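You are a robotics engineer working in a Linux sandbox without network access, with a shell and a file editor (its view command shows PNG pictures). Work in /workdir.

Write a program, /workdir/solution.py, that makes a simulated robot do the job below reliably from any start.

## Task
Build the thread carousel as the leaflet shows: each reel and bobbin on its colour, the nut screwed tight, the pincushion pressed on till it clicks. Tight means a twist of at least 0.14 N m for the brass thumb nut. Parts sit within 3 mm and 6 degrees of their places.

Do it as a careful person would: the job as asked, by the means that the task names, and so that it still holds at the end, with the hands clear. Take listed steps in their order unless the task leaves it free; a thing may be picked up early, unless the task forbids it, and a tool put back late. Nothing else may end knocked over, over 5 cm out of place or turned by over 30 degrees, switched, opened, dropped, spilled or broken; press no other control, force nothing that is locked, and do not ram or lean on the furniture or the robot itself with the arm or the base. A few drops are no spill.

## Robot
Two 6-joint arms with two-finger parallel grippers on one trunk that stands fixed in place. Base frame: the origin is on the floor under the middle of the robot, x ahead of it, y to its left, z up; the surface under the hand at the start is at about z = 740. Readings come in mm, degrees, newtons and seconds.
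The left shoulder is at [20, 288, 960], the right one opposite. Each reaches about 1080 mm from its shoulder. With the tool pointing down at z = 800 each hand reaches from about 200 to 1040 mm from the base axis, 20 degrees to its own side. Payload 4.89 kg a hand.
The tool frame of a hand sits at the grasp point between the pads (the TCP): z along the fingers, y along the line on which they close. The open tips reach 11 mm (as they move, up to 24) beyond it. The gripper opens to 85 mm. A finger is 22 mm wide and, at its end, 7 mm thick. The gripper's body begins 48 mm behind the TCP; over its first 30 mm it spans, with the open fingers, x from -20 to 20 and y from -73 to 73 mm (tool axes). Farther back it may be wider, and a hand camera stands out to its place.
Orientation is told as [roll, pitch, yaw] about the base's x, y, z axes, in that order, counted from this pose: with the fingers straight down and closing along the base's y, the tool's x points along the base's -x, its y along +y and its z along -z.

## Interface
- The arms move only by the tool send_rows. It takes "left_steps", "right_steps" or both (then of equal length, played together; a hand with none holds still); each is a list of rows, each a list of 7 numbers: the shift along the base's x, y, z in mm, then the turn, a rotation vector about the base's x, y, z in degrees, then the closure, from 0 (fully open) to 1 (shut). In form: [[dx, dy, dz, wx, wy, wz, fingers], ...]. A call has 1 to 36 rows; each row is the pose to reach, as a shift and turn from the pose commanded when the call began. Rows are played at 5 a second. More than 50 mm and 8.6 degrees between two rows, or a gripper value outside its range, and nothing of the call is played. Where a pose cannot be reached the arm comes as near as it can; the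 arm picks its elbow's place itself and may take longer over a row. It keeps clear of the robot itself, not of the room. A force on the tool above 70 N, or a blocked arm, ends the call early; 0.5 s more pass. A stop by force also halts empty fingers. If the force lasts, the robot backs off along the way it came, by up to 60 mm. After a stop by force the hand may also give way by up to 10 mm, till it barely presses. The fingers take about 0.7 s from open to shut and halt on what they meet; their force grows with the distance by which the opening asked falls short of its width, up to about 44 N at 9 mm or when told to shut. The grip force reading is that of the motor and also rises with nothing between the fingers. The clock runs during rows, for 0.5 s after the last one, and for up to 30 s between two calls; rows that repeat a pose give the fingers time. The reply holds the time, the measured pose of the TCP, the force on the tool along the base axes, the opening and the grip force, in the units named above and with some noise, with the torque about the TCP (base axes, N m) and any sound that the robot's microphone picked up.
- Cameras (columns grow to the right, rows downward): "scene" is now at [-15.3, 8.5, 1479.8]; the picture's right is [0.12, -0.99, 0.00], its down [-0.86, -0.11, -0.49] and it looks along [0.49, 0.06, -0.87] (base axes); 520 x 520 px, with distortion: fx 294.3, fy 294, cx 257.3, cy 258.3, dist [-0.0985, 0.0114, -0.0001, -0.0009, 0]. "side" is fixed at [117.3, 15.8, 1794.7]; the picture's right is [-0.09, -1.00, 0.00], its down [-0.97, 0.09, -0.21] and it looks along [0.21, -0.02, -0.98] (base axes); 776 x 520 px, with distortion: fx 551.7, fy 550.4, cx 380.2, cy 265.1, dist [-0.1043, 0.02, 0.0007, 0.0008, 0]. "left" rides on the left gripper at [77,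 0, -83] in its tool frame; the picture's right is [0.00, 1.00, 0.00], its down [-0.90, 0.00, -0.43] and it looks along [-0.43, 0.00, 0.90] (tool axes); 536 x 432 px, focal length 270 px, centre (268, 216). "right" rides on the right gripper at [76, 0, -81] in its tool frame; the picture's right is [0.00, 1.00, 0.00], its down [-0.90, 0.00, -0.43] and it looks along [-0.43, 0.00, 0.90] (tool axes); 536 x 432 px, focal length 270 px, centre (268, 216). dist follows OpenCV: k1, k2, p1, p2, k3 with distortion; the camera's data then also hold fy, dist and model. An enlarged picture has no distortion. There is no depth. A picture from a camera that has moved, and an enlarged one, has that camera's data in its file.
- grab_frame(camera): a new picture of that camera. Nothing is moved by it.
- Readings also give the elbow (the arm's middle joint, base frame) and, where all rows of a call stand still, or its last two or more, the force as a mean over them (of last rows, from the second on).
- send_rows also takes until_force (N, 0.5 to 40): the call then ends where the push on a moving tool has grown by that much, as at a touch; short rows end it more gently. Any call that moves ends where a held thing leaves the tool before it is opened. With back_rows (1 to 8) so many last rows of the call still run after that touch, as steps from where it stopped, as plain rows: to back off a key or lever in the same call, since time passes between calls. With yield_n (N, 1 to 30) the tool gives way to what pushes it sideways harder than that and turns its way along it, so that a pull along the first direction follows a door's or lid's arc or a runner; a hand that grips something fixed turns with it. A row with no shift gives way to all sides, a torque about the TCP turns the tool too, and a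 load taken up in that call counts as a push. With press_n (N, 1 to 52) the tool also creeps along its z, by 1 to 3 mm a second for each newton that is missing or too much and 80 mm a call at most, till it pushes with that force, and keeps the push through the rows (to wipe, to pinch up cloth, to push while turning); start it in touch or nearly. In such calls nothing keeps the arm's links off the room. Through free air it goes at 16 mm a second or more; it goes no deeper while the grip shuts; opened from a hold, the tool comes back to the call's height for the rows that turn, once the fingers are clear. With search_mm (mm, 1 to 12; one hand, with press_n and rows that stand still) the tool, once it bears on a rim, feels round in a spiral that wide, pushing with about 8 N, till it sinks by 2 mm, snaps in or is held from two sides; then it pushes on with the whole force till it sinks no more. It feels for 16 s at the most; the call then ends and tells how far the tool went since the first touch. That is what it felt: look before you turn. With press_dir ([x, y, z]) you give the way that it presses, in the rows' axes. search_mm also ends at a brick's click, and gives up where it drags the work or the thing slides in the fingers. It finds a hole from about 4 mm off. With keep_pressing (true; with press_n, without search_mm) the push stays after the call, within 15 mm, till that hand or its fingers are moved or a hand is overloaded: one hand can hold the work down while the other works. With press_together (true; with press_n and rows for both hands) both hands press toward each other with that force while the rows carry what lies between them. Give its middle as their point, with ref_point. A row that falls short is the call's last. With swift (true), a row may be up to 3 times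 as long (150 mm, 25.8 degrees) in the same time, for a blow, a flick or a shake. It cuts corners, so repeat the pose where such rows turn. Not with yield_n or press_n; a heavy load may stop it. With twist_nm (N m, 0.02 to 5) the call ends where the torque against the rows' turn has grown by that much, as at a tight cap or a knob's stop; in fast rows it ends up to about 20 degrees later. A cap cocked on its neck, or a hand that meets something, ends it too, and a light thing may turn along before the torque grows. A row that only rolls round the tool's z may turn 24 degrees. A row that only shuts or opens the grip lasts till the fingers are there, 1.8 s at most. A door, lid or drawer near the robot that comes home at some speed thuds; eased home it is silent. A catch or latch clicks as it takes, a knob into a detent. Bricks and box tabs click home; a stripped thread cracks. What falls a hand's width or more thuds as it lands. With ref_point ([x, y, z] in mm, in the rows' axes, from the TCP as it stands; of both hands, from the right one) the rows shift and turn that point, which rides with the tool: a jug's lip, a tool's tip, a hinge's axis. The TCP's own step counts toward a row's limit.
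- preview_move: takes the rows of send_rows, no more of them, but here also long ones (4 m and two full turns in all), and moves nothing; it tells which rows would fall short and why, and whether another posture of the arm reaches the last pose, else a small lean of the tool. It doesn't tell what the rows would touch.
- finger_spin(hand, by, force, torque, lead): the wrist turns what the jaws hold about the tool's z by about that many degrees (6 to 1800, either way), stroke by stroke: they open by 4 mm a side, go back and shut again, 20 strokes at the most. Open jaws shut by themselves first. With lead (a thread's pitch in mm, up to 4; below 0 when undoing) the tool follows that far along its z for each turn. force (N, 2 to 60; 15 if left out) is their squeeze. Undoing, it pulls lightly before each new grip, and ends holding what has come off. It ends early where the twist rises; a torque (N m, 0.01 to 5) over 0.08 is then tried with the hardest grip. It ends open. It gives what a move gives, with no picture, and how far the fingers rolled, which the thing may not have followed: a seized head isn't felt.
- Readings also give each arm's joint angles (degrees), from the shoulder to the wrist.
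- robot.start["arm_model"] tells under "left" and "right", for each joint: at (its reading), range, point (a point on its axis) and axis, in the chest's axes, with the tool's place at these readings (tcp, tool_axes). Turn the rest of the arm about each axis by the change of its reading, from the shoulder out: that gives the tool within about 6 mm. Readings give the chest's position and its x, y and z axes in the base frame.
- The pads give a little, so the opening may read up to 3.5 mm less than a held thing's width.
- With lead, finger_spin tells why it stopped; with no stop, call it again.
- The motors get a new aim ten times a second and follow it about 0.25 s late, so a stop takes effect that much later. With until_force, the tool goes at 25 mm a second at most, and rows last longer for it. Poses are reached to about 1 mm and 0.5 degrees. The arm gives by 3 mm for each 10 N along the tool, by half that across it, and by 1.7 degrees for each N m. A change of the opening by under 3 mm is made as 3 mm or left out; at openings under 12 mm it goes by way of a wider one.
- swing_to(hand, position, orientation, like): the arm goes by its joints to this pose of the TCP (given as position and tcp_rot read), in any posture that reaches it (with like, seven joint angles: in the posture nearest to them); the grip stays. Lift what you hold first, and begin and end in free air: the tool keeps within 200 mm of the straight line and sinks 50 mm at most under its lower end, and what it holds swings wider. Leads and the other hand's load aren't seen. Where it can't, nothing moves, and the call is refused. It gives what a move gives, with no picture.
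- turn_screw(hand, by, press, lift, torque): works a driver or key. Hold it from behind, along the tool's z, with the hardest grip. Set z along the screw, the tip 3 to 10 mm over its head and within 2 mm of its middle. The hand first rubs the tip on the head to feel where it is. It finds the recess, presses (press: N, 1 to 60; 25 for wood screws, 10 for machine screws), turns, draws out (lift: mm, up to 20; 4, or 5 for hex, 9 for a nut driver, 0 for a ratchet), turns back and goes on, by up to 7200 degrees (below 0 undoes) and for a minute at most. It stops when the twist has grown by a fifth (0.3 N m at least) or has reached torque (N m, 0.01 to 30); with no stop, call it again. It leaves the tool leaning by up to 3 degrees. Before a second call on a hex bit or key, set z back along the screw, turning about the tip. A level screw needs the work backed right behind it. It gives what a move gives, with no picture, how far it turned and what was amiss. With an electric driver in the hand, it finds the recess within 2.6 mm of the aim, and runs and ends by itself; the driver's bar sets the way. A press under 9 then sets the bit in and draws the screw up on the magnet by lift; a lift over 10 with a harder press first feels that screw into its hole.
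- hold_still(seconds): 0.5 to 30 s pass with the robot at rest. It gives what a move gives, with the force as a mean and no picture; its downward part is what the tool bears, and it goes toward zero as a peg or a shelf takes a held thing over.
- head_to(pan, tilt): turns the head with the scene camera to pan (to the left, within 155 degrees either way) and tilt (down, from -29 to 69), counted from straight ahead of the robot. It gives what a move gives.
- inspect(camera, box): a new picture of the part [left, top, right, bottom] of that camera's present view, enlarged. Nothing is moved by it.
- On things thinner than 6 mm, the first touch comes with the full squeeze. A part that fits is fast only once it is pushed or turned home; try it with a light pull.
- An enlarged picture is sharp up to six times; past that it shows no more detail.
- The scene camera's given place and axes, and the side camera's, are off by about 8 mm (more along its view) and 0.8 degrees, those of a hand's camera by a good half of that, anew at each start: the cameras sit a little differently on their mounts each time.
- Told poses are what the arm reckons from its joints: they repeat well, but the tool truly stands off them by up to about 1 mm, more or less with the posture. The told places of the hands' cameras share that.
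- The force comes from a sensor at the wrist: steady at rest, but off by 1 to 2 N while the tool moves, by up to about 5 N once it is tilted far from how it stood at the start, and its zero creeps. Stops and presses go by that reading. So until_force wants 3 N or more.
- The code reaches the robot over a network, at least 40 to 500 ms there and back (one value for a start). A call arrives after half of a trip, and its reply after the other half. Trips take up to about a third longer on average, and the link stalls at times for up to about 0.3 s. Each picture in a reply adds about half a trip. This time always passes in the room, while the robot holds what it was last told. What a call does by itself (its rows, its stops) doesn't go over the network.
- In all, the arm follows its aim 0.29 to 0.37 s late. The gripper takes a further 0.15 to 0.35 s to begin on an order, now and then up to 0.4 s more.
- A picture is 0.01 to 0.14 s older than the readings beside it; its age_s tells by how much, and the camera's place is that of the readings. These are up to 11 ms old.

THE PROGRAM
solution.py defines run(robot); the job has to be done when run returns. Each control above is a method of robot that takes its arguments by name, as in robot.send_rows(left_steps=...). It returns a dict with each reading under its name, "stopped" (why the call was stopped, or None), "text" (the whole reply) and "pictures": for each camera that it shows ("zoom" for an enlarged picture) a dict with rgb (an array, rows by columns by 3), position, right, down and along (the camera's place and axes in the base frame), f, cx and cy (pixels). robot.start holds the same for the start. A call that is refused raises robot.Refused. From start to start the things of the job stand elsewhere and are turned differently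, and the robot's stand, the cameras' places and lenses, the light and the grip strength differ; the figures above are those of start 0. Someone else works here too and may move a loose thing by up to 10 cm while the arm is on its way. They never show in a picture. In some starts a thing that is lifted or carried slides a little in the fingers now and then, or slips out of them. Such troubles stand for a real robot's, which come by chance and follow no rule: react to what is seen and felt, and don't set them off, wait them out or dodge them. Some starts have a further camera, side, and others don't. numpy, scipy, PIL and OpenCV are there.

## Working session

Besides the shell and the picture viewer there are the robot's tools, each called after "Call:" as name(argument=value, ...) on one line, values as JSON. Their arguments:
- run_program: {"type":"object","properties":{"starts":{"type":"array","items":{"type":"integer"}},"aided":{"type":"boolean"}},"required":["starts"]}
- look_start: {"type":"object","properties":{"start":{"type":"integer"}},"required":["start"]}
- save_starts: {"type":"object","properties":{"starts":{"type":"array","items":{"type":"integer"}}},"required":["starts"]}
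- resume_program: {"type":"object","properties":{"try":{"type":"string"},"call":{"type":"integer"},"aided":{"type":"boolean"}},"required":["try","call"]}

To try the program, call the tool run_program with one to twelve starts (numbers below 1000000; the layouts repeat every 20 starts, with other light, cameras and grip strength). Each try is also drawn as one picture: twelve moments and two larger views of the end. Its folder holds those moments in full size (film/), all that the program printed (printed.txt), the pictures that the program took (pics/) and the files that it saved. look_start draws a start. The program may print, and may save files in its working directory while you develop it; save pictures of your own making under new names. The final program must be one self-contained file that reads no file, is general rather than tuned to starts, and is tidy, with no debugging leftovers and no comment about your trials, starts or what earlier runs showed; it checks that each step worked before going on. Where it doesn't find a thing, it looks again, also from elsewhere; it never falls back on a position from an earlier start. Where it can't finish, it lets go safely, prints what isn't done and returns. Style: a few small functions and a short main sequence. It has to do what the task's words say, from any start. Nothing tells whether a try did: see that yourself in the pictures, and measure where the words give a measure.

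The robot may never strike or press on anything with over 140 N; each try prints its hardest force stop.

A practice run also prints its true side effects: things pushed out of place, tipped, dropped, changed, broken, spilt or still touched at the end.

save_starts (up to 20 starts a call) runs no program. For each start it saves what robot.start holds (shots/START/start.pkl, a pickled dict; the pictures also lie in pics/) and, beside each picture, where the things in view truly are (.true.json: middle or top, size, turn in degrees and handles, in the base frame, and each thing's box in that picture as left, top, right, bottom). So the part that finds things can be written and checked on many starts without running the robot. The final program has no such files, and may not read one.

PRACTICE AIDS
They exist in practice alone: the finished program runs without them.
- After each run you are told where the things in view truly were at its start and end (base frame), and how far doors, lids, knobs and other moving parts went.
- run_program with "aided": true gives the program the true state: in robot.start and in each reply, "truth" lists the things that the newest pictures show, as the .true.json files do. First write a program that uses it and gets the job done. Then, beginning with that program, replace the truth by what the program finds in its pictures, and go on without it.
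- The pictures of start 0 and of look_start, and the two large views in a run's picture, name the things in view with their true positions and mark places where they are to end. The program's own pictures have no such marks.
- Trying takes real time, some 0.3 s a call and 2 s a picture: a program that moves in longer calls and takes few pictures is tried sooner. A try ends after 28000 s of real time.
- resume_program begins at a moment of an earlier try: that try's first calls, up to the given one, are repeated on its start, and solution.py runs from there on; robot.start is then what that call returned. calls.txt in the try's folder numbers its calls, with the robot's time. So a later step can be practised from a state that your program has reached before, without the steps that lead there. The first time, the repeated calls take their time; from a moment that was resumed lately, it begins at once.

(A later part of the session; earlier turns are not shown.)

```bash
cd /workdir; cat dev/p1_vision.py dev/p2_fit.py
```

```text
"""Builds the thread carousel in the leaflet's order, guided by the hand cameras and the wrist force.

Lengths are in mm, angles in degrees. A pose is (TCP position, yaw, tilt); a positive tilt raises
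the camera's side of the hand. A part's place is the middle of its top face.
"""
from collections import namedtuple
from dataclasses import dataclass, replace

import cv2
import numpy as np
from scipy.ndimage import gaussian_filter1d, maximum_filter
from scipy.optimize import least_squares, linear_sum_assignment
from scipy.spatial.transform import Rotation
import pickle, time  # dbg
np.set_printoptions(precision=2, suppress=True, linewidth=200)  # dbg
LOG = [None, 0.]  # dbg
def log(*a):  # dbg
    LOG[0] = LOG[0] or open('log.txt', 'w')  # dbg
    print(f'{LOG[1]:6.1f}', *[round(float(x), 2) if isinstance(x, (float, np.floating)) else x for x in a], file=LOG[0], flush=True)  # dbg

UP = np.array([0., 0., 1.])
TABLE = 740.        # height of the mat
TRAY_FLOOR = 5.     # height of a tray's floor over the mat
TIP = TABLE + 173   # height of the spindle's tip
TRAVEL = TIP + 67   # TCP height at which anything held clears the spindle
PITCH = 1.25        # of the spindle's thread
DOME = 9.           # height of the pincushion's crown over its widest ring
TIGHT = .14         # the twist that the nut needs, in N m

# depth: how far the fingertips go below the top face; circles: radii of the edges on that face, of
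# which the first lies lower by chamfer or is rounded by bulge; arcs: (radius, depth) of edges that
# show on the near side. A turntable is known by its hub, the pincushion by its widest ring.
Shape = namedtuple('Shape', 'radius height depth circles arcs chamfer bulge', defaults=[(), 0, 0])
KINDS = {
    'ring': Shape(15, 10, 8, (15, 4.45), [(15, 9.1)], .9),
    'spacer': Shape(11, 40, 12, (11, 4.45), [(10, 0), (11, 39)], 1),
    'collar': Shape(12, 12, 9.5, (12, 4.45), [(12, 11.15)], .85),
    'nut': Shape(15, 15, 11, (14.7, 4.27), [(14.7, 10.1)]),
    'reel': Shape(15, 38, 17, (14.95, 10.9, 3.25), [(14.95, 36.8)], .65),
    'bobbin': Shape(10.25, 12, 9.6, (10.15, 2.97), [(10.15, 10.8), (10.15, 12)]),
    'pincushion': Shape(22.5, 27, 18, (22.5,), [(20, 26)], .7, 8),
    'large turntable': Shape(12.4, 28, 17.5, (12.3, 4.3), [(72, 21)]),
    'small turntable': Shape(10.9, 26, 14, (10.6, 4.3), [(54, 20)]),
    'large patch': Shape(17.4, 8, 0, (17.4,)),
    'small patch': Shape(13.1, 7.5, 0, (13.1,)),
}
SPINDLE = Shape(4, 14, 0, (3.06,))
FOOT = Shape(71.5, 18, 0, (71.5,))
Disc = namedtuple('Disc', 'radius patch pitch peg')     # pitch: radius of the pegs' circle
DISCS = {'large turntable': Disc(71.5, KINDS['large patch'], 52, 28),
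         'small turntable': Disc(54, KINDS['small patch'], 39.3, 10)}
HUES = {'red': 356, 'orange': 26, 'yellow': 52, 'green': 126, 'blue': 218, 'purple': 282}
COLOURS = list(HUES)    # as they follow each other on a turntable, anticlockwise

Pose = namedtuple('Pose', 'at yaw tilt')
Fit = namedtuple('Fit', 'top axis support')     # support: the share of the outline that shows


class Trouble(Exception):
    """A step didn't work out and is worth another try."""


@dataclass(eq=False)
class Part:
    kind: str
    top: np.ndarray
    tint: complex = 0
    colour: str = None
    yaw: float = 0.     # a turntable's: the direction of its red peg
    hold: Fit = None    # how it sits in a hand, in the tool's axes

    @property
    def shape(self):
        return KINDS[self.kind]

    @property
    def spread(self):
        return DISCS[self.kind].radius if self.kind in DISCS else self.shape.radius

    def patch(self, colour):
        """The middle of a turntable's patch of that colour."""
        disc = DISCS[self.kind]
        return (self.top - (self.shape.height - disc.patch.height) * UP
                + disc.pitch * heading(self.yaw + 60 * COLOURS.index(colour)))

    def gripped(self, tcp, tool):
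        """The part as a hand holds it that grips it there."""
        return replace(self, hold=Fit(tool.T @ (self.top - tcp), tool.T @ UP, 1))

    def placing(self, bottom, yaw):
        """The pose at which the held part stands upright with its lower face's middle at bottom."""
        top, axis, _ = self.hold
        tilt = np.degrees(np.arctan2(axis[0], -axis[2]))
        return Pose(bottom - axes(yaw, tilt) @ (top - self.shape.height * axis), yaw, tilt)


# ---------------------------------------------------------------- geometry

def unit(vectors):
    return vectors / np.linalg.norm(vectors, axis=-1, keepdims=True)


def spin(vector):
    return Rotation.from_rotvec(vector, degrees=True).as_matrix()


def turn_between(old, new):
    return Rotation.from_matrix(new @ old.T).as_rotvec(degrees=True)


def axes(yaw, tilt=0., roll=0.):
    """The tool's axes as columns."""
    return Rotation.from_euler('xyz', [roll, tilt, yaw], degrees=True).as_matrix() * [-1, 1, -1]


def heading(angle):
    a = np.radians(angle)
    return np.stack([np.cos(a), np.sin(a), 0 * a], -1)


def bearing(vector):
    return np.degrees(np.arctan2(vector[1], vector[0]))


def wrap(angle):
    return (angle + 180) % 360 - 180


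def apart(a, b):
    return np.linalg.norm((a - b)[..., :2], axis=-1)


def at_height(point, z):
    return np.array([point[0], point[1], z], float)


def grid(centre, half, res):
    t = np.arange(-round(half / res), round(half / res) + 1) * res
    x, y = np.meshgrid(t, t, indexing='ij')
    return np.stack([x, y, 0 * x], -1) + centre


def vertex(a, b, c):
    """Offset of the peak of a parabola through three samples."""
    return np.clip((a - c) / (2 * (a + c - 2 * b) - 1e-9), -1, 1)


# ---------------------------------------------------------------- pictures

class View:
    """A picture and its camera; fix is the camera's offset (shift, turn) from its told pose."""

    def __init__(self, picture, fix=np.zeros(6), told=None):
        self.rgb = np.asarray(picture['rgb'], np.float32)
        self.f = picture['f']
        self.centre = np.array([picture['cx'], picture['cy']]) - .5
        self.dist = picture.get('dist', (0, 0))
        self.told = told or (np.array(picture['position']),
                             np.array([picture[k] for k in ('right', 'down', 'along')]).T)
        self.mend(fix)

    def mend(self, fix):
        self.eye = self.told[0] + self.told[1] @ fix[:3]
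        self.axes = self.told[1] @ spin(fix[3:])

    def project(self, points):
        q = (points - self.eye) @ self.axes
        q = q[..., :2] / np.maximum(q[..., 2:], 1e-3)
        r2 = np.minimum((q * q).sum(-1, keepdims=True), 2)
        return q * (1 + r2 * (self.dist[0] + r2 * self.dist[1])) * self.f + self.centre

    def shows(self, pixels):
        return ((pixels > 3) & (pixels < np.array(self.rgb.shape[1::-1]) - 4)).all(-1)

    def read(self, pixels, image=None):
        return cv2.remap(self.rgb if image is None else image, pixels.astype(np.float32), None,
                         cv2.INTER_LINEAR, borderMode=cv2.BORDER_REPLICATE)

    def sample(self, points, image=None):
        return self.read(self.project(points), image)

    def ray(self, pixel):
        return unit(self.axes @ np.append((pixel - self.centre) / self.f, 1))

    def point(self, pixel, z):
        d = self.ray(pixel)
        return self.eye + d * (z - self.eye[2]) / d[2]

    def grain(self, point):
        """The size of a pixel at a point."""
        return np.linalg.norm(point - self.eye) / self.f

    def plan(self, centre, half, res):
        """The picture redrawn on the level plane through centre, and that plane's points."""
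        points = grid(centre, half, res)
        blur = .4 * res / self.grain(centre)
        return self.sample(points, cv2.GaussianBlur(self.rgb, (0, 0), blur)), points


def edge_field(image, floor=2.):
    """Edge directions as doubled angles (cos, sin), of length 1 on the crest of a clear edge."""
    image = cv2.GaussianBlur(16 * np.sqrt(image + 8), (0, 0), .6)
    gx, gy = cv2.Sobel(image, -1, 0, 1) / 8, cv2.Sobel(image, -1, 1, 0) / 8
    norm = cv2.dilate((gx * gx + gy * gy).sum(-1), np.ones((3, 3))) + floor ** 2
    return (gx * gx - gy * gy).sum(-1) / norm, (2 * gx * gy).sum(-1) / norm


def match(field, points, normals):
    """How well an outline (points in pixels, with normals) fits an edge field at each place."""
    n = int(np.abs(points).max()) + 3
    cell, angle = np.floor(points + n).astype(int), 2 * np.arctan2(normals[:, 1], normals[:, 0])
    score = 0
    for layer, wave in zip(field, (np.cos(angle), np.sin(angle))):
        kernel = np.zeros((2 * n + 1, 2 * n + 1), np.float32)
        for corner in ((0, 0), (0, 1), (1, 0), (1, 1)):
            share = np.prod(1 - np.abs(points + n - cell - corner), 1)
            np.add.at(kernel, tuple((cell + corner).T), share * wave / len(points))
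        score = score + cv2.filter2D(layer, -1, kernel, borderType=cv2.BORDER_CONSTANT)
    return score


def match_circles(field, radii):
    normals = heading(np.arange(0, 360, 3.))[:, :2]
    return match(field, np.vstack([r * normals for r in radii]), np.vstack([normals] * len(radii)))


def peaks(score, points, least, spacing):
    """The local maxima of a score map as (score, point), the best first."""
    res = points[1, 0, 0] - points[0, 0, 0]
    best = (score == maximum_filter(score, int(spacing / res))) & (score > least)
    found = [(score[i, j], points[i, j] + res * np.array(
        [vertex(*score[i - 1:i + 2, j]), vertex(*score[i, j - 1:j + 2]), 0]))
        for i, j in np.argwhere(best[1:-1, 1:-1]) + 1]
    return sorted(found, key=lambda peak: -peak[0])


def tint(rgb):
    """Colours as complex numbers: the angle is the hue, the length the saturation."""
    r, g, b = np.moveaxis(rgb, -1, 0)
    return (r - (g + b) / 2 + .866j * (g - b)) / (rgb.max(-1) + 8)


def hue_gap(shade, hue):
    return abs(wrap(np.angle(shade, deg=True) - hue))


def likeness(shade, colour):
    """How much a tint looks like one of the six colours, from 0 to 1."""
    spread = 14 if colour in ('orange', 'yellow') else 17 if colour == 'red' else 35
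    return np.exp(-(hue_gap(shade, HUES[colour]) / spread) ** 2) * np.minimum(abs(shade) / .25, 1)


def triangulate(sights):
    """The point nearest to the rays of (view, pixel) pairs."""
    across = [np.eye(3) - np.outer(ray, ray) for ray in (view.ray(pixel) for view, pixel in sights)]
    return np.linalg.solve(sum(across), sum(a @ view.eye for a, (view, _) in zip(across, sights)))


# ---------------------------------------------------------------- finding things

def find_foot(view):
    """The middle of the foot in a picture of the whole table: a brown disc ringed by green mat."""
    image, points = view.plan(np.array([600, 0, TABLE + 16]), 520, 4)
    brown = np.clip((image[..., 0] - image[..., 1]) / (image[..., :2].sum(-1) + 8), -.08, .08) / .08
    r = np.linalg.norm(grid(0, 92, 4), axis=-1)
    inside, around = (r < 66) / (r < 66).sum(), (abs(r - 86) < 6) / (abs(r - 86) < 6).sum()
    found = peaks(cv2.filter2D(brown, -1, inside - around), points, 1.2, 80)
    return found[0][1] if found else None


def sightings(view, centre):
    """Everything round in a picture that may be a part's top: (kind, score, pixel)."""
    image, points = view.plan(at_height(centre, TABLE + 15), 290, 1)
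    field, found = edge_field(image), []
    for kind, size in KINDS.items():
        scale = (view.eye[2] - TABLE - 15) / (view.eye[2] - TABLE - 3 - size.height)
        score = match_circles(field, scale * np.array(size.circles))
        found += [(kind, s, view.project(p)) for s, p in peaks(score, points, .36, 14)]
    return found


def tracks(views, seen, tolerance, least):
    """Groups the sightings of one thing in several views: (kind, summed score, sights)."""
    found = []
    for kind, size in KINDS.items():
        rest = sorted(((score, view, pixel, view.point(pixel, TABLE + 3 + size.height))
                       for view, sights in zip(views, seen) for k, score, pixel in sights
                       if k == kind and score > least), key=lambda s: -s[0])
        while rest:
            near = apart(np.array([s[3] for s in rest]), rest[0][3]) < tolerance
            best = {s[1]: s for s, close in zip(rest[::-1], near[::-1]) if close}.values()
            found.append((kind, sum(s[0] for s in best), [s[1:3] for s in best]))
            rest = [s for s, close in zip(rest, near) if not close]
    return found


def pad_edges(views, tcp, tool):
    """Where the far edge and the tip of each open pad show: (pixel, point, normal) in tool axes."""
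    grey = np.mean([np.sqrt(view.rgb.mean(-1) + 8) for view in views], 0) ** 2
    t, found = np.arange(-8, 8.1, .2), []
    for y in (-42.6, 42.6):
        for mid, out, along in np.array([[[-11, y, -7], [-1, 0, 0], [0, 0, 11]],
                                         [[0, y, 11], [0, 0, 1], [4, 0, 0]]]):
            strip = mid + t[:, None, None] * out + np.linspace(-1, 1, 21)[:, None] * along
            rise = gaussian_filter1d(views[0].sample(strip @ tool.T + tcp, grey).mean(1), 2, order=1)
            i = np.argmax(rise[1:-1]) + 1
            edge = mid + (t[i] + .2 * vertex(*rise[i - 1:i + 2])) * out
            found.append((views[0].project(tool @ edge + tcp), mid, out))
    return found


def calibrate(views, seen, tcp, tool):
    """The camera's offset that makes the views agree with each other and with the open fingers."""
    things = [sights for _, _, sights in tracks(views, seen, 18, .52) if len(sights) > 2]
    if len(things) < 4:
        raise Trouble('too few parts in view to check the camera by')

    def misfit(fix, pads):
        for view in views:
            view.mend(fix)
        errors = [fix / [5, 5, 5, .5, .5, .5]]
        for sights in things:
            point = triangulate(sights)
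            errors += [np.arcsinh(2 * (view.project(point) - pixel)) / 1.5 for view, pixel in sights]
        for pixel, mid, out in pads:
            eye, ray = tool.T @ (views[0].eye - tcp), tool.T @ views[0].ray(pixel)
            errors.append([(eye + ray * (mid[1] - eye[1]) / ray[1] - mid) @ out / .25])
        return np.concatenate(errors)

    fix, pads = np.zeros(6), []
    for _ in range(3):
        fix = least_squares(misfit, fix, loss='soft_l1', args=(pads,)).x
        e = misfit(fix, pads)  # dbg
        pads = pad_edges(views, tcp, tool)
    log('calib', fix, len(things), np.median(abs(e)), e[-4:] * .25)  # dbg
    return fix


def wheel(views, kind, top):
    """The direction of a turntable's red patch, and how well its six colours show there."""
    disc, yaws, score = DISCS[kind], np.arange(0, 360, .5), 0
    for turn, colour in enumerate(COLOURS):
        middles = (top - (KINDS[kind].height - disc.patch.height) * UP
                   + disc.pitch * heading(yaws[:, None] + 60 * turn))
        for share, weight in ((.55, .5), (.88, .5), (1.12, -1)):
            points = middles + share * disc.patch.radius * heading(np.arange(0, 360, 15.))
            score += weight / 6 * np.mean([likeness(tint(view.sample(points)), colour) for view in views], (0, 2))
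    global WS; WS = score  # dbg
    return yaws[np.argmax(score)], score.max()


def shows_colour(view, middle, radius, colour):
    """Whether a round face has that colour rather than one of the other five."""
    shades = tint(view.sample(middle + .6 * radius * heading(np.arange(0, 360, 10.)[None])))
    log('   colour', colour, [round(float(likeness(shades, c).mean()), 2) for c in COLOURS])  # dbg
    return colour == max(COLOURS, key=lambda other: likeness(shades, other).mean())


def top_colour(views, kind, top):
    """The tint and the brightness of a part, taken where the light doesn't wash it out."""
    size, pixels = KINDS[kind], []
    for view in views:
        side = heading(bearing(view.eye - top) + np.linspace(-40, 40, 12))
        pixels.append(view.sample(top + np.array([.62 * size.radius * heading(np.arange(0, 360, 30.)),
                                                  size.radius * side - .3 * size.height * UP])))
    pixels = np.reshape(pixels, (-1, 3))
    shades = tint(pixels)
    weights = (abs(shades) ** 2 + 1e-3) * np.where(pixels.max(1) > 250, .2, 1)
    return np.average(shades, weights=weights), np.median(pixels.max(1))


def looks_like(kind, shade, light):
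    if kind == 'ring':
        return abs(shade) < .35 and light > 100
    if kind == 'collar':
        return abs(shade) < .35 and light < 135
    hue, spread, least = {'spacer': (20, 25, .15), 'nut': (45, 17, .35),
                          'pincushion': (356, 20, .25)}.get(kind, (0, 180, .17))
    return abs(shade) > least and hue_gap(shade, hue) <= spread


def find_parts(views, seen):
    """The upright parts that several views agree on, the surest first."""
    candidates = []
    for kind, score, sights in tracks(views, seen, 7, 0):
        if len(sights) < 2 or 'patch' in kind:
            continue
        part, showing = Part(kind, triangulate(sights)), [view for view, _ in sights]
        if abs(part.top[2] - KINDS[kind].height - TABLE - TRAY_FLOOR / 2) > 6.5:
            continue
        if kind in DISCS:
            part.yaw, fit = wheel(showing, kind, part.top)
            part.note = (score, fit)  # dbg
            if fit > .2:
                candidates.append((10 + fit, part))
        else:
            part.tint, light = top_colour(showing, kind, part.top)
            part.note = (score, len(sights), light)  # dbg
            if looks_like(kind, part.tint, light) and score / len(sights) > .46:
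                candidates.append((score, part))
    parts = []
    for _, part in sorted(candidates, key=lambda c: -c[0]):
        if all(apart(part.top, other.top) > part.spread + other.spread - 4 for other in parts):
            parts.append(part)
    return parts


def bare_mat(views, centre):
    """Points on the mat, each with the room that it has to the nearest rim or thing."""
    votes = 0
    for view in views:
        image, points = view.plan(at_height(centre, TABLE + 4), 330, 2)
        green = (hue_gap(tint(image), 150) < 35) & (abs(tint(image)) > .1)
        votes += green * view.shows(view.project(points)) * np.where(np.hypot(*edge_field(image, 9)) < .5, 1, -1)
    room = 2 * cv2.distanceTransform(np.pad(votes > 0, 1).astype(np.uint8), cv2.DIST_L2, 5)[1:-1, 1:-1]
    return list(zip(points[::5, ::5].reshape(-1, 3), room[::5, ::5].ravel()))


def name_colours(parts, colours):
    """Deals the colours out to the parts, each at most once."""
    gaps = np.array([[hue_gap(part.tint, HUES[c]) for c in colours] for part in parts])
    for i, j in zip(*linear_sum_assignment(np.minimum(gaps, 40).reshape(len(parts), len(colours)) ** 2)):
        parts[i].colour = colours[j] if gaps[i, j] < (16 if HUES[colours[j]] < 40 else 32) else None

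from p1_vision import *  # dbg


# ---------------------------------------------------------------- measuring closely

def outline(shape, top, axis, eye):
    """Points on the edges of a thing that show from eye, and the edges' directions there."""
    across = np.cross(axis, eye - top + 1e-3)
    gap, angles = np.linalg.norm(across), np.radians(np.arange(0, 360, 5))[:, None]
    across /= gap
    out = np.cos(angles) * np.cross(across, axis) + np.sin(angles) * across
    along = np.cross(axis, out)
    rim = top - shape.chamfer * axis + (shape.circles[0] - shape.bulge) * out
    edges = [(rim + shape.bulge * unit(np.cross(along, eye - rim)), along)]
    edges += [(top + radius * out, along) for radius in shape.circles[1:]]
    for radius, depth in shape.arcs:
        shown = out[(gap * np.cos(angles[:, 0]) > radius + 8) | (radius > 2 * shape.radius)]
        edges.append((top - depth * axis + radius * shown, np.cross(axis, shown)))
    if shape is SPINDLE:
        down = np.linspace(2, shape.height, 30)[:, None] * axis
        edges += [(top + side * shape.radius * across - down, down) for side in (-1, 1)]
    points, along = (np.vstack(column) for column in zip(*edges))
    clear = (abs(abs((points - top) @ across) - shape.radius) > 1.2) | (shape.depth == 0)   # of the pads
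    return points[clear], along[clear]


def spot(view, shape, top, reach, axis=UP):
    """The places within reach of top, on its level, where a thing's outline fits: (score, top)."""
    res = max(shape.radius / 26, view.grain(top))
    edge, along = outline(shape, top, axis, view.eye)
    flat, ahead = ((view.eye - top + (p - view.eye) * (top - view.eye)[2] / (p - view.eye)[:, 2:])[:, :2]
                   for p in (edge, edge + .01 * along))
    image, points = view.plan(top, reach + np.abs(flat).max() + 3 * res, res)
    score = match(edge_field(image), flat / res, (ahead - flat)[:, ::-1] * [1, -1])
    return peaks(score * (apart(points, top) < reach), points, .1, 8 * res)


def nearest_edges(view, points, along, band):
    """The clearest edge within band of each point: (pixels, normals, weights)."""
    pixels = view.project(points)
    along = unit(view.project(points + .01 * along) - pixels)
    normals, t = along[:, ::-1] * [1, -1], np.arange(-round(band) - 3, round(band) + 3.1, .5)
    strips = np.mean([view.read((pixels + k * along)[:, None] + t[:, None] * normals[:, None])
                      for k in (-2, -1, 0, 1, 2)], 0)
    rise = np.linalg.norm(gaussian_filter1d(strips, 2, axis=1, order=1), axis=-1)
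    rise /= np.sqrt(strips.mean((1, 2)) + 30)[:, None]
    best = np.argmax((rise * (1 - .5 * (t / t[-1]) ** 2))[:, 4:-4], 1) + 4
    around = [rise[np.arange(len(best)), best + k] for k in (-1, 0, 1)]
    offsets = t[best] + .5 * vertex(*around)
    weights = view.shows(pixels) * around[1] ** 2 / (around[1] ** 2 + .01)
    return pixels + offsets[:, None] * normals, normals, weights


def refine(views, shape, top, axis=UP, lean=.01, rise=3.):
    """Fits a thing's outline to the edges; lean and rise tell how unsure its tilt and height are."""
    x = np.zeros(5)
    for band in (2, 1, .5, .5):
        turn, edges = spin([*x[3:], 0]), []
        for view in views:
            scale = max(.12, shape.radius / 120, .6 * view.grain(top)) / view.grain(top)
            points, along = outline(shape, top + x[:3], turn @ axis, view.eye)
            edges.append((view, scale, (points - top - x[:3]) @ turn,
                          *nearest_edges(view, points, along, 3 * band * scale)))

        def misses(x):
            return np.concatenate([((view.project(top + x[:3] + body @ spin([*x[3:], 0]).T) - pixels)
                                    * normals).sum(1) / scale for view, scale, body, pixels, normals, _ in edges])

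        weights = np.concatenate([edge[-1] for edge in edges])
        x = least_squares(lambda x: np.append(.25 * band * weights * np.arctan(1.5 * misses(x) / band),
                                              x[2:] / [rise, lean, lean] / 2), x).x
    return Fit(top + x[:3], spin([*x[3:], 0]) @ axis, np.mean(weights * (abs(misses(x)) < 1.5)))


def locate(view, shape, top, reach, rise=3., least=.38):
    """The top of an upright thing that should stand near top, or None."""
    found = spot(view, shape, top, reach)
    log('   spot', shape.radius, [(round(float(s), 2), p - top) for s, p in found[:2]])  # dbg
    if not found or found[0][0] < least:
        return None
    fit = refine([view], shape, found[0][1], rise=rise)
    log('   fit', fit.top, fit.top - top, fit.support)  # dbg
    return fit.top
```

```bash
cd /workdir; cat dev/p3_hand.py dev/p4_bench.py
```

```text
from p2_fit import *  # dbg


# ---------------------------------------------------------------- the hands

def shifted(pose, shift):
    return pose._replace(at=pose.at + shift)


def aloft(pose):
    """The pose raised, if need be, to where the hand can go anywhere."""
    return shifted(pose, max(0, TRAVEL + .8 * abs(pose.tilt) - pose.at[2]) * UP)


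def fingertips(width):
    """How far the fingertips stand out beyond the TCP at an opening."""
    return np.sqrt(57.15 ** 2 - (width / 2 - 5.8) ** 2) - 32.85


class Hand:
    """An arm with its gripper and camera, and the part that it holds."""

    def __init__(self, robot, side):
        self.robot, self.side, self.sign = robot, side, 1 if side == 'left' else -1
        self.reading, self.width = robot.start, 85.2
        self.aim = self.tcp, self.tool      # the pose commanded
        self.fix, self.checked = np.zeros(6), False
        self.part = None                    # what it holds
        self.bumps = []                     # poses that it didn't get to
        self.heard = ''                     # the sounds during its moves
        view = View(robot.start['pictures'][side])
        self.mount = self.tool.T @ (view.eye - self.tcp), self.tool.T @ view.axes
        self.f, self.size = view.f, np.array(view.rgb.shape[1::-1])

    def read(self, name):
        return np.array(self.reading[f'{self.side}_{name}'], float)

    @property
    def tcp(self):
        return self.read('position')

    @property
    def tool(self):
        return axes(*self.read('tcp_rot')[::-1])

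    @property
    def pose(self):
        angles = Rotation.from_matrix(self.aim[1] * [-1, 1, -1]).as_euler('xyz', degrees=True)
        return Pose(self.aim[0], angles[2], angles[1])

    @property
    def lens(self):
        return self.mount[0] + self.mount[1] @ self.fix[:3]

    def posture(self, pose):
        """The arm's heading and the distance from its shoulder to its wrist at a pose."""
        along = axes(pose.yaw, pose.tilt)[:, 2]
        wrist = pose.at - 242 * along - [60, 420 * self.sign, 960]
        turn = bearing(wrist) + self.sign * np.degrees(np.arcsin(134 / max(apart(wrist, 0), 134)))
        link = np.array([-along[2], along @ heading(turn)])
        return turn, np.linalg.norm([wrist @ heading(turn), wrist[2]] - 100 * link / np.linalg.norm(link))

    def unwound(self, pose):
        """A pose's yaw as the wrist gets there."""
        turn = self.posture(pose)[0]
        return turn + wrap(pose.yaw - turn)

    def reaches(self, pose):
        return all(110 + 3 * max(abs(pose.tilt), 16) < stretch < 805 and abs(wrap(pose.yaw - turn)) < 155
                   for turn, stretch in map(self.posture, (pose, aloft(pose))))

    def call(self, control, **arguments):
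        """Runs one of the robot's controls; tells whether it ran to its end. The measured pose
        scatters about the commanded one, so it is only trusted fully where the two have parted."""
        try:
            self.reading = getattr(self.robot, control)(**arguments)
        except self.robot.Refused as refusal:
            raise Trouble(f'a move was refused: {refusal}')
        self.heard += ''.join(line for line in self.reading['text'].splitlines() if line.startswith('heard'))
        (at, tool), stopped = self.aim, self.reading['stopped'] or 'out of reach' in self.reading['text']
        slip, turn = self.tcp - at, turn_between(tool, self.tool)
        share = 1 if stopped or max(np.linalg.norm(slip), np.linalg.norm(turn)) > 1.8 else .2
        self.aim = at + share * slip, spin(share * turn) @ tool
        return not stopped

    def send(self, way, **options):
        """Plays a list of (TCP position, tool axes); tells whether nothing stopped it."""
        for i in range(0, len(way), 21):
            rows = [[*(at - self.aim[0]), *turn_between(self.aim[1], tool), 1 - self.width / 85.2]
                    for at, tool in way[i:i + 21]]
            self.aim = way[i:i + 21][-1]
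            if not self.call('send_rows', **{self.side + '_steps': np.array(rows).tolist()}, **options):
                return False
        return True

    def move(self, *poses, step=42, **options):
        """Goes straight from pose to pose; tells whether nothing stopped it."""
        way, last = [], self.pose
        for pose in poses:
            a, b = (np.array([*p.at, self.unwound(p), p.tilt]) for p in (last, pose))
            count = max(np.linalg.norm((b - a)[:3]) / step, np.linalg.norm((b - a)[3:]) / 7.5)
            if count > .02:
                states = [*np.linspace(a, b, int(count) + 2)[1:], b]
                way += [(state[:3], axes(*state[3:])) for state in states]
            last = pose
        ok = self.send(way, **options)  # dbg
        if not way: return True  # dbg
        log('  move', self.side, poses[-1].at, poses[-1].yaw, poses[-1].tilt, 'err', self.tcp - poses[-1].at, wrap(self.read('tcp_rot') - [0, poses[-1].tilt, poses[-1].yaw]), 'F', self.read('contact_force'), 'w', float(self.read('grip_width')), '' if ok else 'STOP')  # dbg
        return ok  # dbg
        return self.send(way, **options)

    def go(self, *poses):
        """Moves through free air."""
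        if not self.move(*poses) or np.linalg.norm(self.tcp - poses[-1].at) > 8:
            self.bumps.append(poses[-1])
            raise Trouble(f'the {self.side} hand was held up')

    def rise(self):
        if not self.move(aloft(self.pose)):
            raise Trouble(f'the {self.side} hand is caught')

    def travel(self, pose):
        """Goes up, across and down; far out, a slanted hand draws in before it turns."""
        start, end = aloft(self.pose), aloft(pose)
        swing = 250 * np.sin(np.radians(max(abs(start.tilt), abs(end.tilt))))
        via = []
        if abs(self.unwound(start) - self.unwound(end)) > 30:
            for place in (start, end):
                turn, stretch = self.posture(place._replace(tilt=0))
                via.append(shifted(place, -max(0, stretch + swing - 790) * heading(turn)))
        self.go(start, *via, end, pose)

    def feel(self, pose, step=1.5, force=3.5):
        """Goes gently towards a pose; tells whether it got there untouched."""
        return self.move(pose, step=step, until_force=force)

    def grip(self, width):
        self.width = width
        self.send([self.aim])

    def view(self, point=None, half=None):
        """A picture; given a point, an enlarged one that shows half around it."""
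        if point is None:
            picture = self.robot.grab_frame(camera=self.side)['pictures'][self.side]
        else:
            x, y, z = (self.tool.T @ (point - self.tcp) - self.lens) @ self.mount[1]
            extent = self.size / 2 * np.clip(2 * half * self.f / z / self.size[1], 1 / 6, 1)
            middle = np.clip(self.size / 2 + np.array([x, y]) * self.f / z, extent, self.size - extent)
            box = np.concatenate([middle - extent, middle + extent]).round().tolist()
            picture = self.robot.inspect(camera=self.side, box=box)['pictures']['zoom']
        keep(self, picture, (self.tcp + self.tool @ self.mount[0], self.tool @ self.mount[1]))  # dbg
        return View(picture, self.fix, (self.tcp + self.tool @ self.mount[0], self.tool @ self.mount[1]))

    def watching(self, point, yaw, tilt=0., distance=None):
        """The pose with the camera straight over a point, or aimed at it from a distance."""
        tool = axes(yaw, tilt)
        if distance:
            return Pose(point - tool @ (self.lens + distance * self.mount[1][:, 2]), yaw, tilt)
        return aloft(Pose(at_height(point - tool @ self.lens, 0), yaw, tilt))

    def holding(self):
        """Whether the fingers are held apart by something."""
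        return self.read('grip_width') > self.width + 3

    def check_hold(self):
        """Measures how the part sits between the fingers, where it may have slid."""
        part, shape, tool = self.part, self.part.shape, self.tool
        if not self.holding():
            raise Trouble('it has slipped out of the fingers')
        top, axis = self.tcp + tool @ part.hold.top, tool @ part.hold.axis
        view = self.view(top - axis * shape.height / 3, part.spread + 14)
        for rises, leans in (([0], [0]), (range(-12, 13, 3), range(-30, 31, 6))):
            guesses = [(score, place, leaning) for rise in rises
                       for leaning in (spin(lean * tool[:, 1]) @ axis for lean in leans)
                       for score, place in spot(view, shape, top + rise * UP, 16, leaning)[:1]]
            score, place, leaning = max(guesses, key=lambda guess: guess[0], default=(0, top, axis))
            fit = refine([view], shape, place, leaning, lean=6)
            log('   hold', part.kind, score, tool.T @ (fit.top - self.tcp), 'moved', tool.T @ (fit.top - top), np.degrees(tool.T @ (fit.axis - axis)), np.degrees(fit.axis[:2]), fit.support)  # dbg
            if score > .3 and fit.support > .45:
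                part.hold = Fit(tool.T @ (fit.top - self.tcp), tool.T @ fit.axis, fit.support)
                return
        raise Trouble('it sits askew between the fingers')
from p3_hand import *  # dbg


# ---------------------------------------------------------------- the bench

YAWS = np.arange(-180, 180, 10.)
RESTS = {'nut': 8, 'pincushion': 3}     # how high these rest until they are screwed or pressed on
Plan = namedtuple('Plan', 'cost poses')
NO_PLAN = Plan(np.inf, None)
SURVEY = ((0, 13.5, -20), (75, -12.5, 0), (0, 0, 90), (-75, -12.5, 0))     # yaw, tilt, aim ahead


def solid(top, radius, height):
    """Points on the wall and the top of an upright cylinder."""
    rings = [(radius, depth) for depth in np.arange(0, height, 9)] + [(r, 0) for r in np.arange(0, radius, 8)]
    return np.vstack([top - depth * UP + r * heading(np.linspace(0, 360, int(2 * r) + 2)[1:])
                      for r, depth in rings])


def body(part, held=False):
    """Points on a part; with held, without the place where it is gripped."""
    pieces = [np.zeros((0, 3)) if held else solid(part.top, part.shape.radius, part.shape.height)]
    if part.kind in DISCS:
        disc, patches = DISCS[part.kind], np.array([part.patch(colour) for colour in COLOURS])
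        pieces += [solid(patch + disc.peg * UP, 2.2, disc.peg) for patch in patches]
        pieces += [] if held else [solid(patches.mean(0), disc.radius, 1)]
    return np.vstack(pieces)


def gripper(width):
    """One half of the hand as boxes in the tool's axes: (low corners, high corners, rounding)."""
    y, z = width / 2, fingertips(width)
    boxes = np.array([[-11, y, z - 38, 11, y + 7.5, z, 0],
                      [-8, y, z - 38, 8, y + 14, z - 5, 0],
                      [-8, y, z - 38, 8, y + 22, z - 18, 0],
                      [-20, 9, -48, 20, y + 20, z - 32, 0],
                      [-10, y, -48, 10, 70, z - 45, 0],
                      [-20, -73, -78, 20, 73, -48, 0],
                      [0, 0, -290, 0, 0, -70, 38],
                      [-57, -22, -120, -30, 22, -80, 0],
                      [30, -14, -116, 99, 14, -80, 0]])
    return boxes[:, :3], boxes[:, 3:6], boxes[:, 6]


def clearance(pose, width, points):
    """The least distance between the hand at a pose and some points."""
    local = (points[apart(points, pose.at) < 115 + 3 * abs(pose.tilt)] - pose.at) @ axes(pose.yaw, pose.tilt)
    local[:, 1] = abs(local[:, 1])
    low, high, rounding = gripper(width)
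    out = np.maximum(low - local[:, None], local[:, None] - high)
    return np.maximum(out[..., 2], np.where(rounding, np.hypot(out[..., 0], out[..., 1]) - rounding,
                                            np.maximum(out[..., 0], out[..., 1]))).min(initial=99)


class Bench:
    """What is known about the table: the spindle, the loose parts and those that are built in."""

    def __init__(self, robot):
        self.robot = robot
        self.hands = [Hand(robot, side) for side in ('left', 'right')]
        self.tip = None     # the spindle's tip
        self.home = None    # where the foot stood at first; the trays and the leaflet stand around it
        self.loose, self.built = [], []
        self.mat = []       # (point, room) on the bare mat

    @property
    def level(self):
        """The height up to which the spindle is filled."""
        return TABLE + FOOT.height + sum(part.shape.height for part in self.built if not part.colour)

    @property
    def low(self):
        return self.level < TABLE + 40

    def turntable(self):
        """The uppermost turntable on the spindle."""
        return next((part for part in self.built[::-1] if part.kind in DISCS), None)

    def seat(self, part):
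        """Where a part's lower face comes to rest when it is put on."""
        if part.colour:
            return self.turntable().patch(part.colour)
        return at_height(self.tip, self.level + RESTS.get(part.kind, 0))

    def shift_carousel(self, tip):
        for part in self.built:
            part.top = part.top + at_height(tip - self.tip, 0)
        self.tip = at_height(tip, TIP)

    def obstacles(self, taken=None):
        return np.vstack([solid(self.tip, SPINDLE.radius, TIP - self.level),
                          solid(at_height(self.tip, TABLE + FOOT.height), FOOT.radius, 1),
                          *(body(part, taken is part) for part in self.loose + self.built)])

    def leeway(self, pose, width):
        """How far the hand keeps from the leaflet, which leans back behind the parts, and from the
        wall at the table's left end."""
        low, high, rounding = gripper(width)
        corners = np.vstack([np.where(pick, low, high) * [1, side, 1] for pick in np.ndindex(2, 2, 2)
                             for side in (-1, 1)]) @ axes(pose.yaw, pose.tilt).T + pose.at
        front = max([self.home[0] + 190] + [part.top[0] + part.spread + 8 for part in self.loose])
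        gaps = front + .3 * (corners[:, 2] - TABLE) - corners[:, 0] - np.tile(rounding, 16)
        before = (abs(corners[:, 1] - self.home[1]) < 230) & (corners[:, 2] < TABLE + 280)
        return gaps[before].min(initial=self.home[1] + 540 - corners[:, 1].max())

    def choose(self, hand, options, width, taken=None):
        """Of several plans, the one that the hand reaches with the most room for the least cost."""
        points, best = self.obstacles(taken), NO_PLAN
        for cost, poses in options:
            room = all(map(hand.reaches, poses)) and min(clearance(pose, width, points) for pose in poses)
            if room > .5:
                cost += max(7 - room, 0) + max(25 - min(self.leeway(pose, width) for pose in poses), 0) / 2
                cost += .012 * abs(hand.unwound(poses[0]) - hand.unwound(hand.pose))
                cost += sum(20 * np.cos(np.radians(bump.yaw - poses[0].yaw)) ** 8
                            for bump in hand.bumps if apart(bump.at, poses[0].at) < 25)
                if cost < best.cost:
                    best = Plan(cost, poses)
                    note = room  # dbg
        if best.poses: log('   choose', hand.side, best.cost, note, best.poses[0].at, best.poses[0].yaw, best.poses[0].tilt)  # dbg
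        return best

    def park(self, hand):
        place = np.array([430, 400 * hand.sign + (0 if self.home is None else self.home[1]), 1060])
        if np.linalg.norm(hand.tcp - place) > 40:
            hand.move(aloft(hand.pose), Pose(place, 0, 0))

    def use(self, hand):
        """Gets the other hand out of the way."""
        self.park(self.hands[hand is self.hands[0]])
        return hand

    def nearest_hand(self):
        """The hand that stretches the least to get to the spindle."""
        return min(self.hands, key=lambda hand: hand.posture(Pose(self.tip, 0, 0))[1])

    def look_down(self, hand, point, half=None):
        """A picture from straight over a point."""
        poses = self.choose(hand, [(abs(tilt), [hand.watching(point, yaw, tilt)])
                                   for yaw in YAWS for tilt in (0, -20)], hand.width).poses
        if not poses:
            raise Trouble(f'the {hand.side} hand cannot look down on {point[:2].round()}')
        self.use(hand).travel(poses[0])
        return hand.view(point if half else None, half)

    def survey(self, hand, ahead=0, aside=275):
        """Looks at a stretch of the table from four sides and notes the parts on it."""
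        centre, views = at_height(self.home + [ahead, aside * hand.sign, 0], TABLE), []
        hand.width = 85.2
        for yaw, tilt, aim in SURVEY:
            pose = aloft(hand.watching(centre + [aim, 0, 0], yaw, tilt, 360))
            self.use(hand).move(aloft(hand.pose), pose)
            views.insert(0, hand.view())
        seen = [sightings(view, centre) for view in views]
        if not hand.checked:
            hand.fix, hand.checked = calibrate(views, seen, hand.tcp, hand.tool), True
        self.mat += bare_mat(views, centre)
        found = [part for part in find_parts(views, seen) if apart(part.top, self.tip) > FOOT.radius]
        self.loose = found + [part for part in self.loose if np.abs(part.top - centre).max() > 170
                              and all(apart(part.top, new.top) > 18 for new in found)]
        for kind in ('reel', 'bobbin'):
            done = [part.colour for part in self.built if part.kind == kind]
            name_colours([part for part in self.loose if part.kind == kind],
                         [colour for colour in COLOURS if colour not in done])
        for p in found: log('   part', p.kind, p.colour, p.top, int(np.angle(p.tint, deg=1)), abs(p.tint), p.yaw, np.array(p.note))  # dbg

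    def find_carousel(self):
        """Looks down on the carousel to tell where it stands and how its upper turntable is turned."""
        hand, table = self.nearest_hand(), self.turntable()
        radius = DISCS[table.kind].radius if table else FOOT.radius
        height = table.patch('red')[2] if table else TABLE + FOOT.height
        for _ in range(3):
            view = self.look_down(hand, self.tip)
            found = [top for score, top in spot(view, Shape(radius, 0, 0, [radius]), at_height(self.tip, height), 125)
                     if score > .25 and all(apart(top, part.top) > radius for part in self.loose)]
            log('   carousel', found)  # dbg
            if not found:
                break
            off = apart(found[0], self.tip)
            self.shift_carousel(found[0])
            if off < 35:
                if table:
                    table.yaw = wheel([view], table.kind, table.top)[0]
                return
        raise Trouble('the carousel is not to be seen')

    def get_bearings(self):
        """Finds the foot and the parts, and checks the hands' cameras on them."""
        self.home = find_foot(View(self.robot.start['pictures']['scene']))
        for hand in self.hands:
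            hand.move(Pose(at_height(hand.tcp, 1100), 0, 0))
            self.park(hand)
        for pan, tilt in ((0, 55), (0, 40), (20, 50), (-20, 50)):
            if self.home is None:
                self.robot.head_to(pan=pan, tilt=tilt)
                self.home = find_foot(View(self.robot.grab_frame(camera='scene')['pictures']['scene']))
        if self.home is None:
            raise Trouble('the foot is not to be seen')
        self.tip = at_height(self.home, TIP)
        for hand in self.hands[::-1]:
            self.survey(hand)
        self.find_carousel()
        self.home = self.tip

    def find(self, kind, colour):
        """A loose part of that kind; if none is known, the hands look for it."""
        left, right = self.hands
        first, second = (right, left) if colour or kind in ('nut', 'pincushion') else (left, right)
        for where in (None, (first,), (first, -90, 40), (second,), (first, -110, 330), (first, 110, 330)):
            if where:
                self.survey(*where)
            for part in self.loose:
                if (part.kind, part.colour) == (kind, colour):
                    return part
        raise Trouble('it is not to be seen')
```

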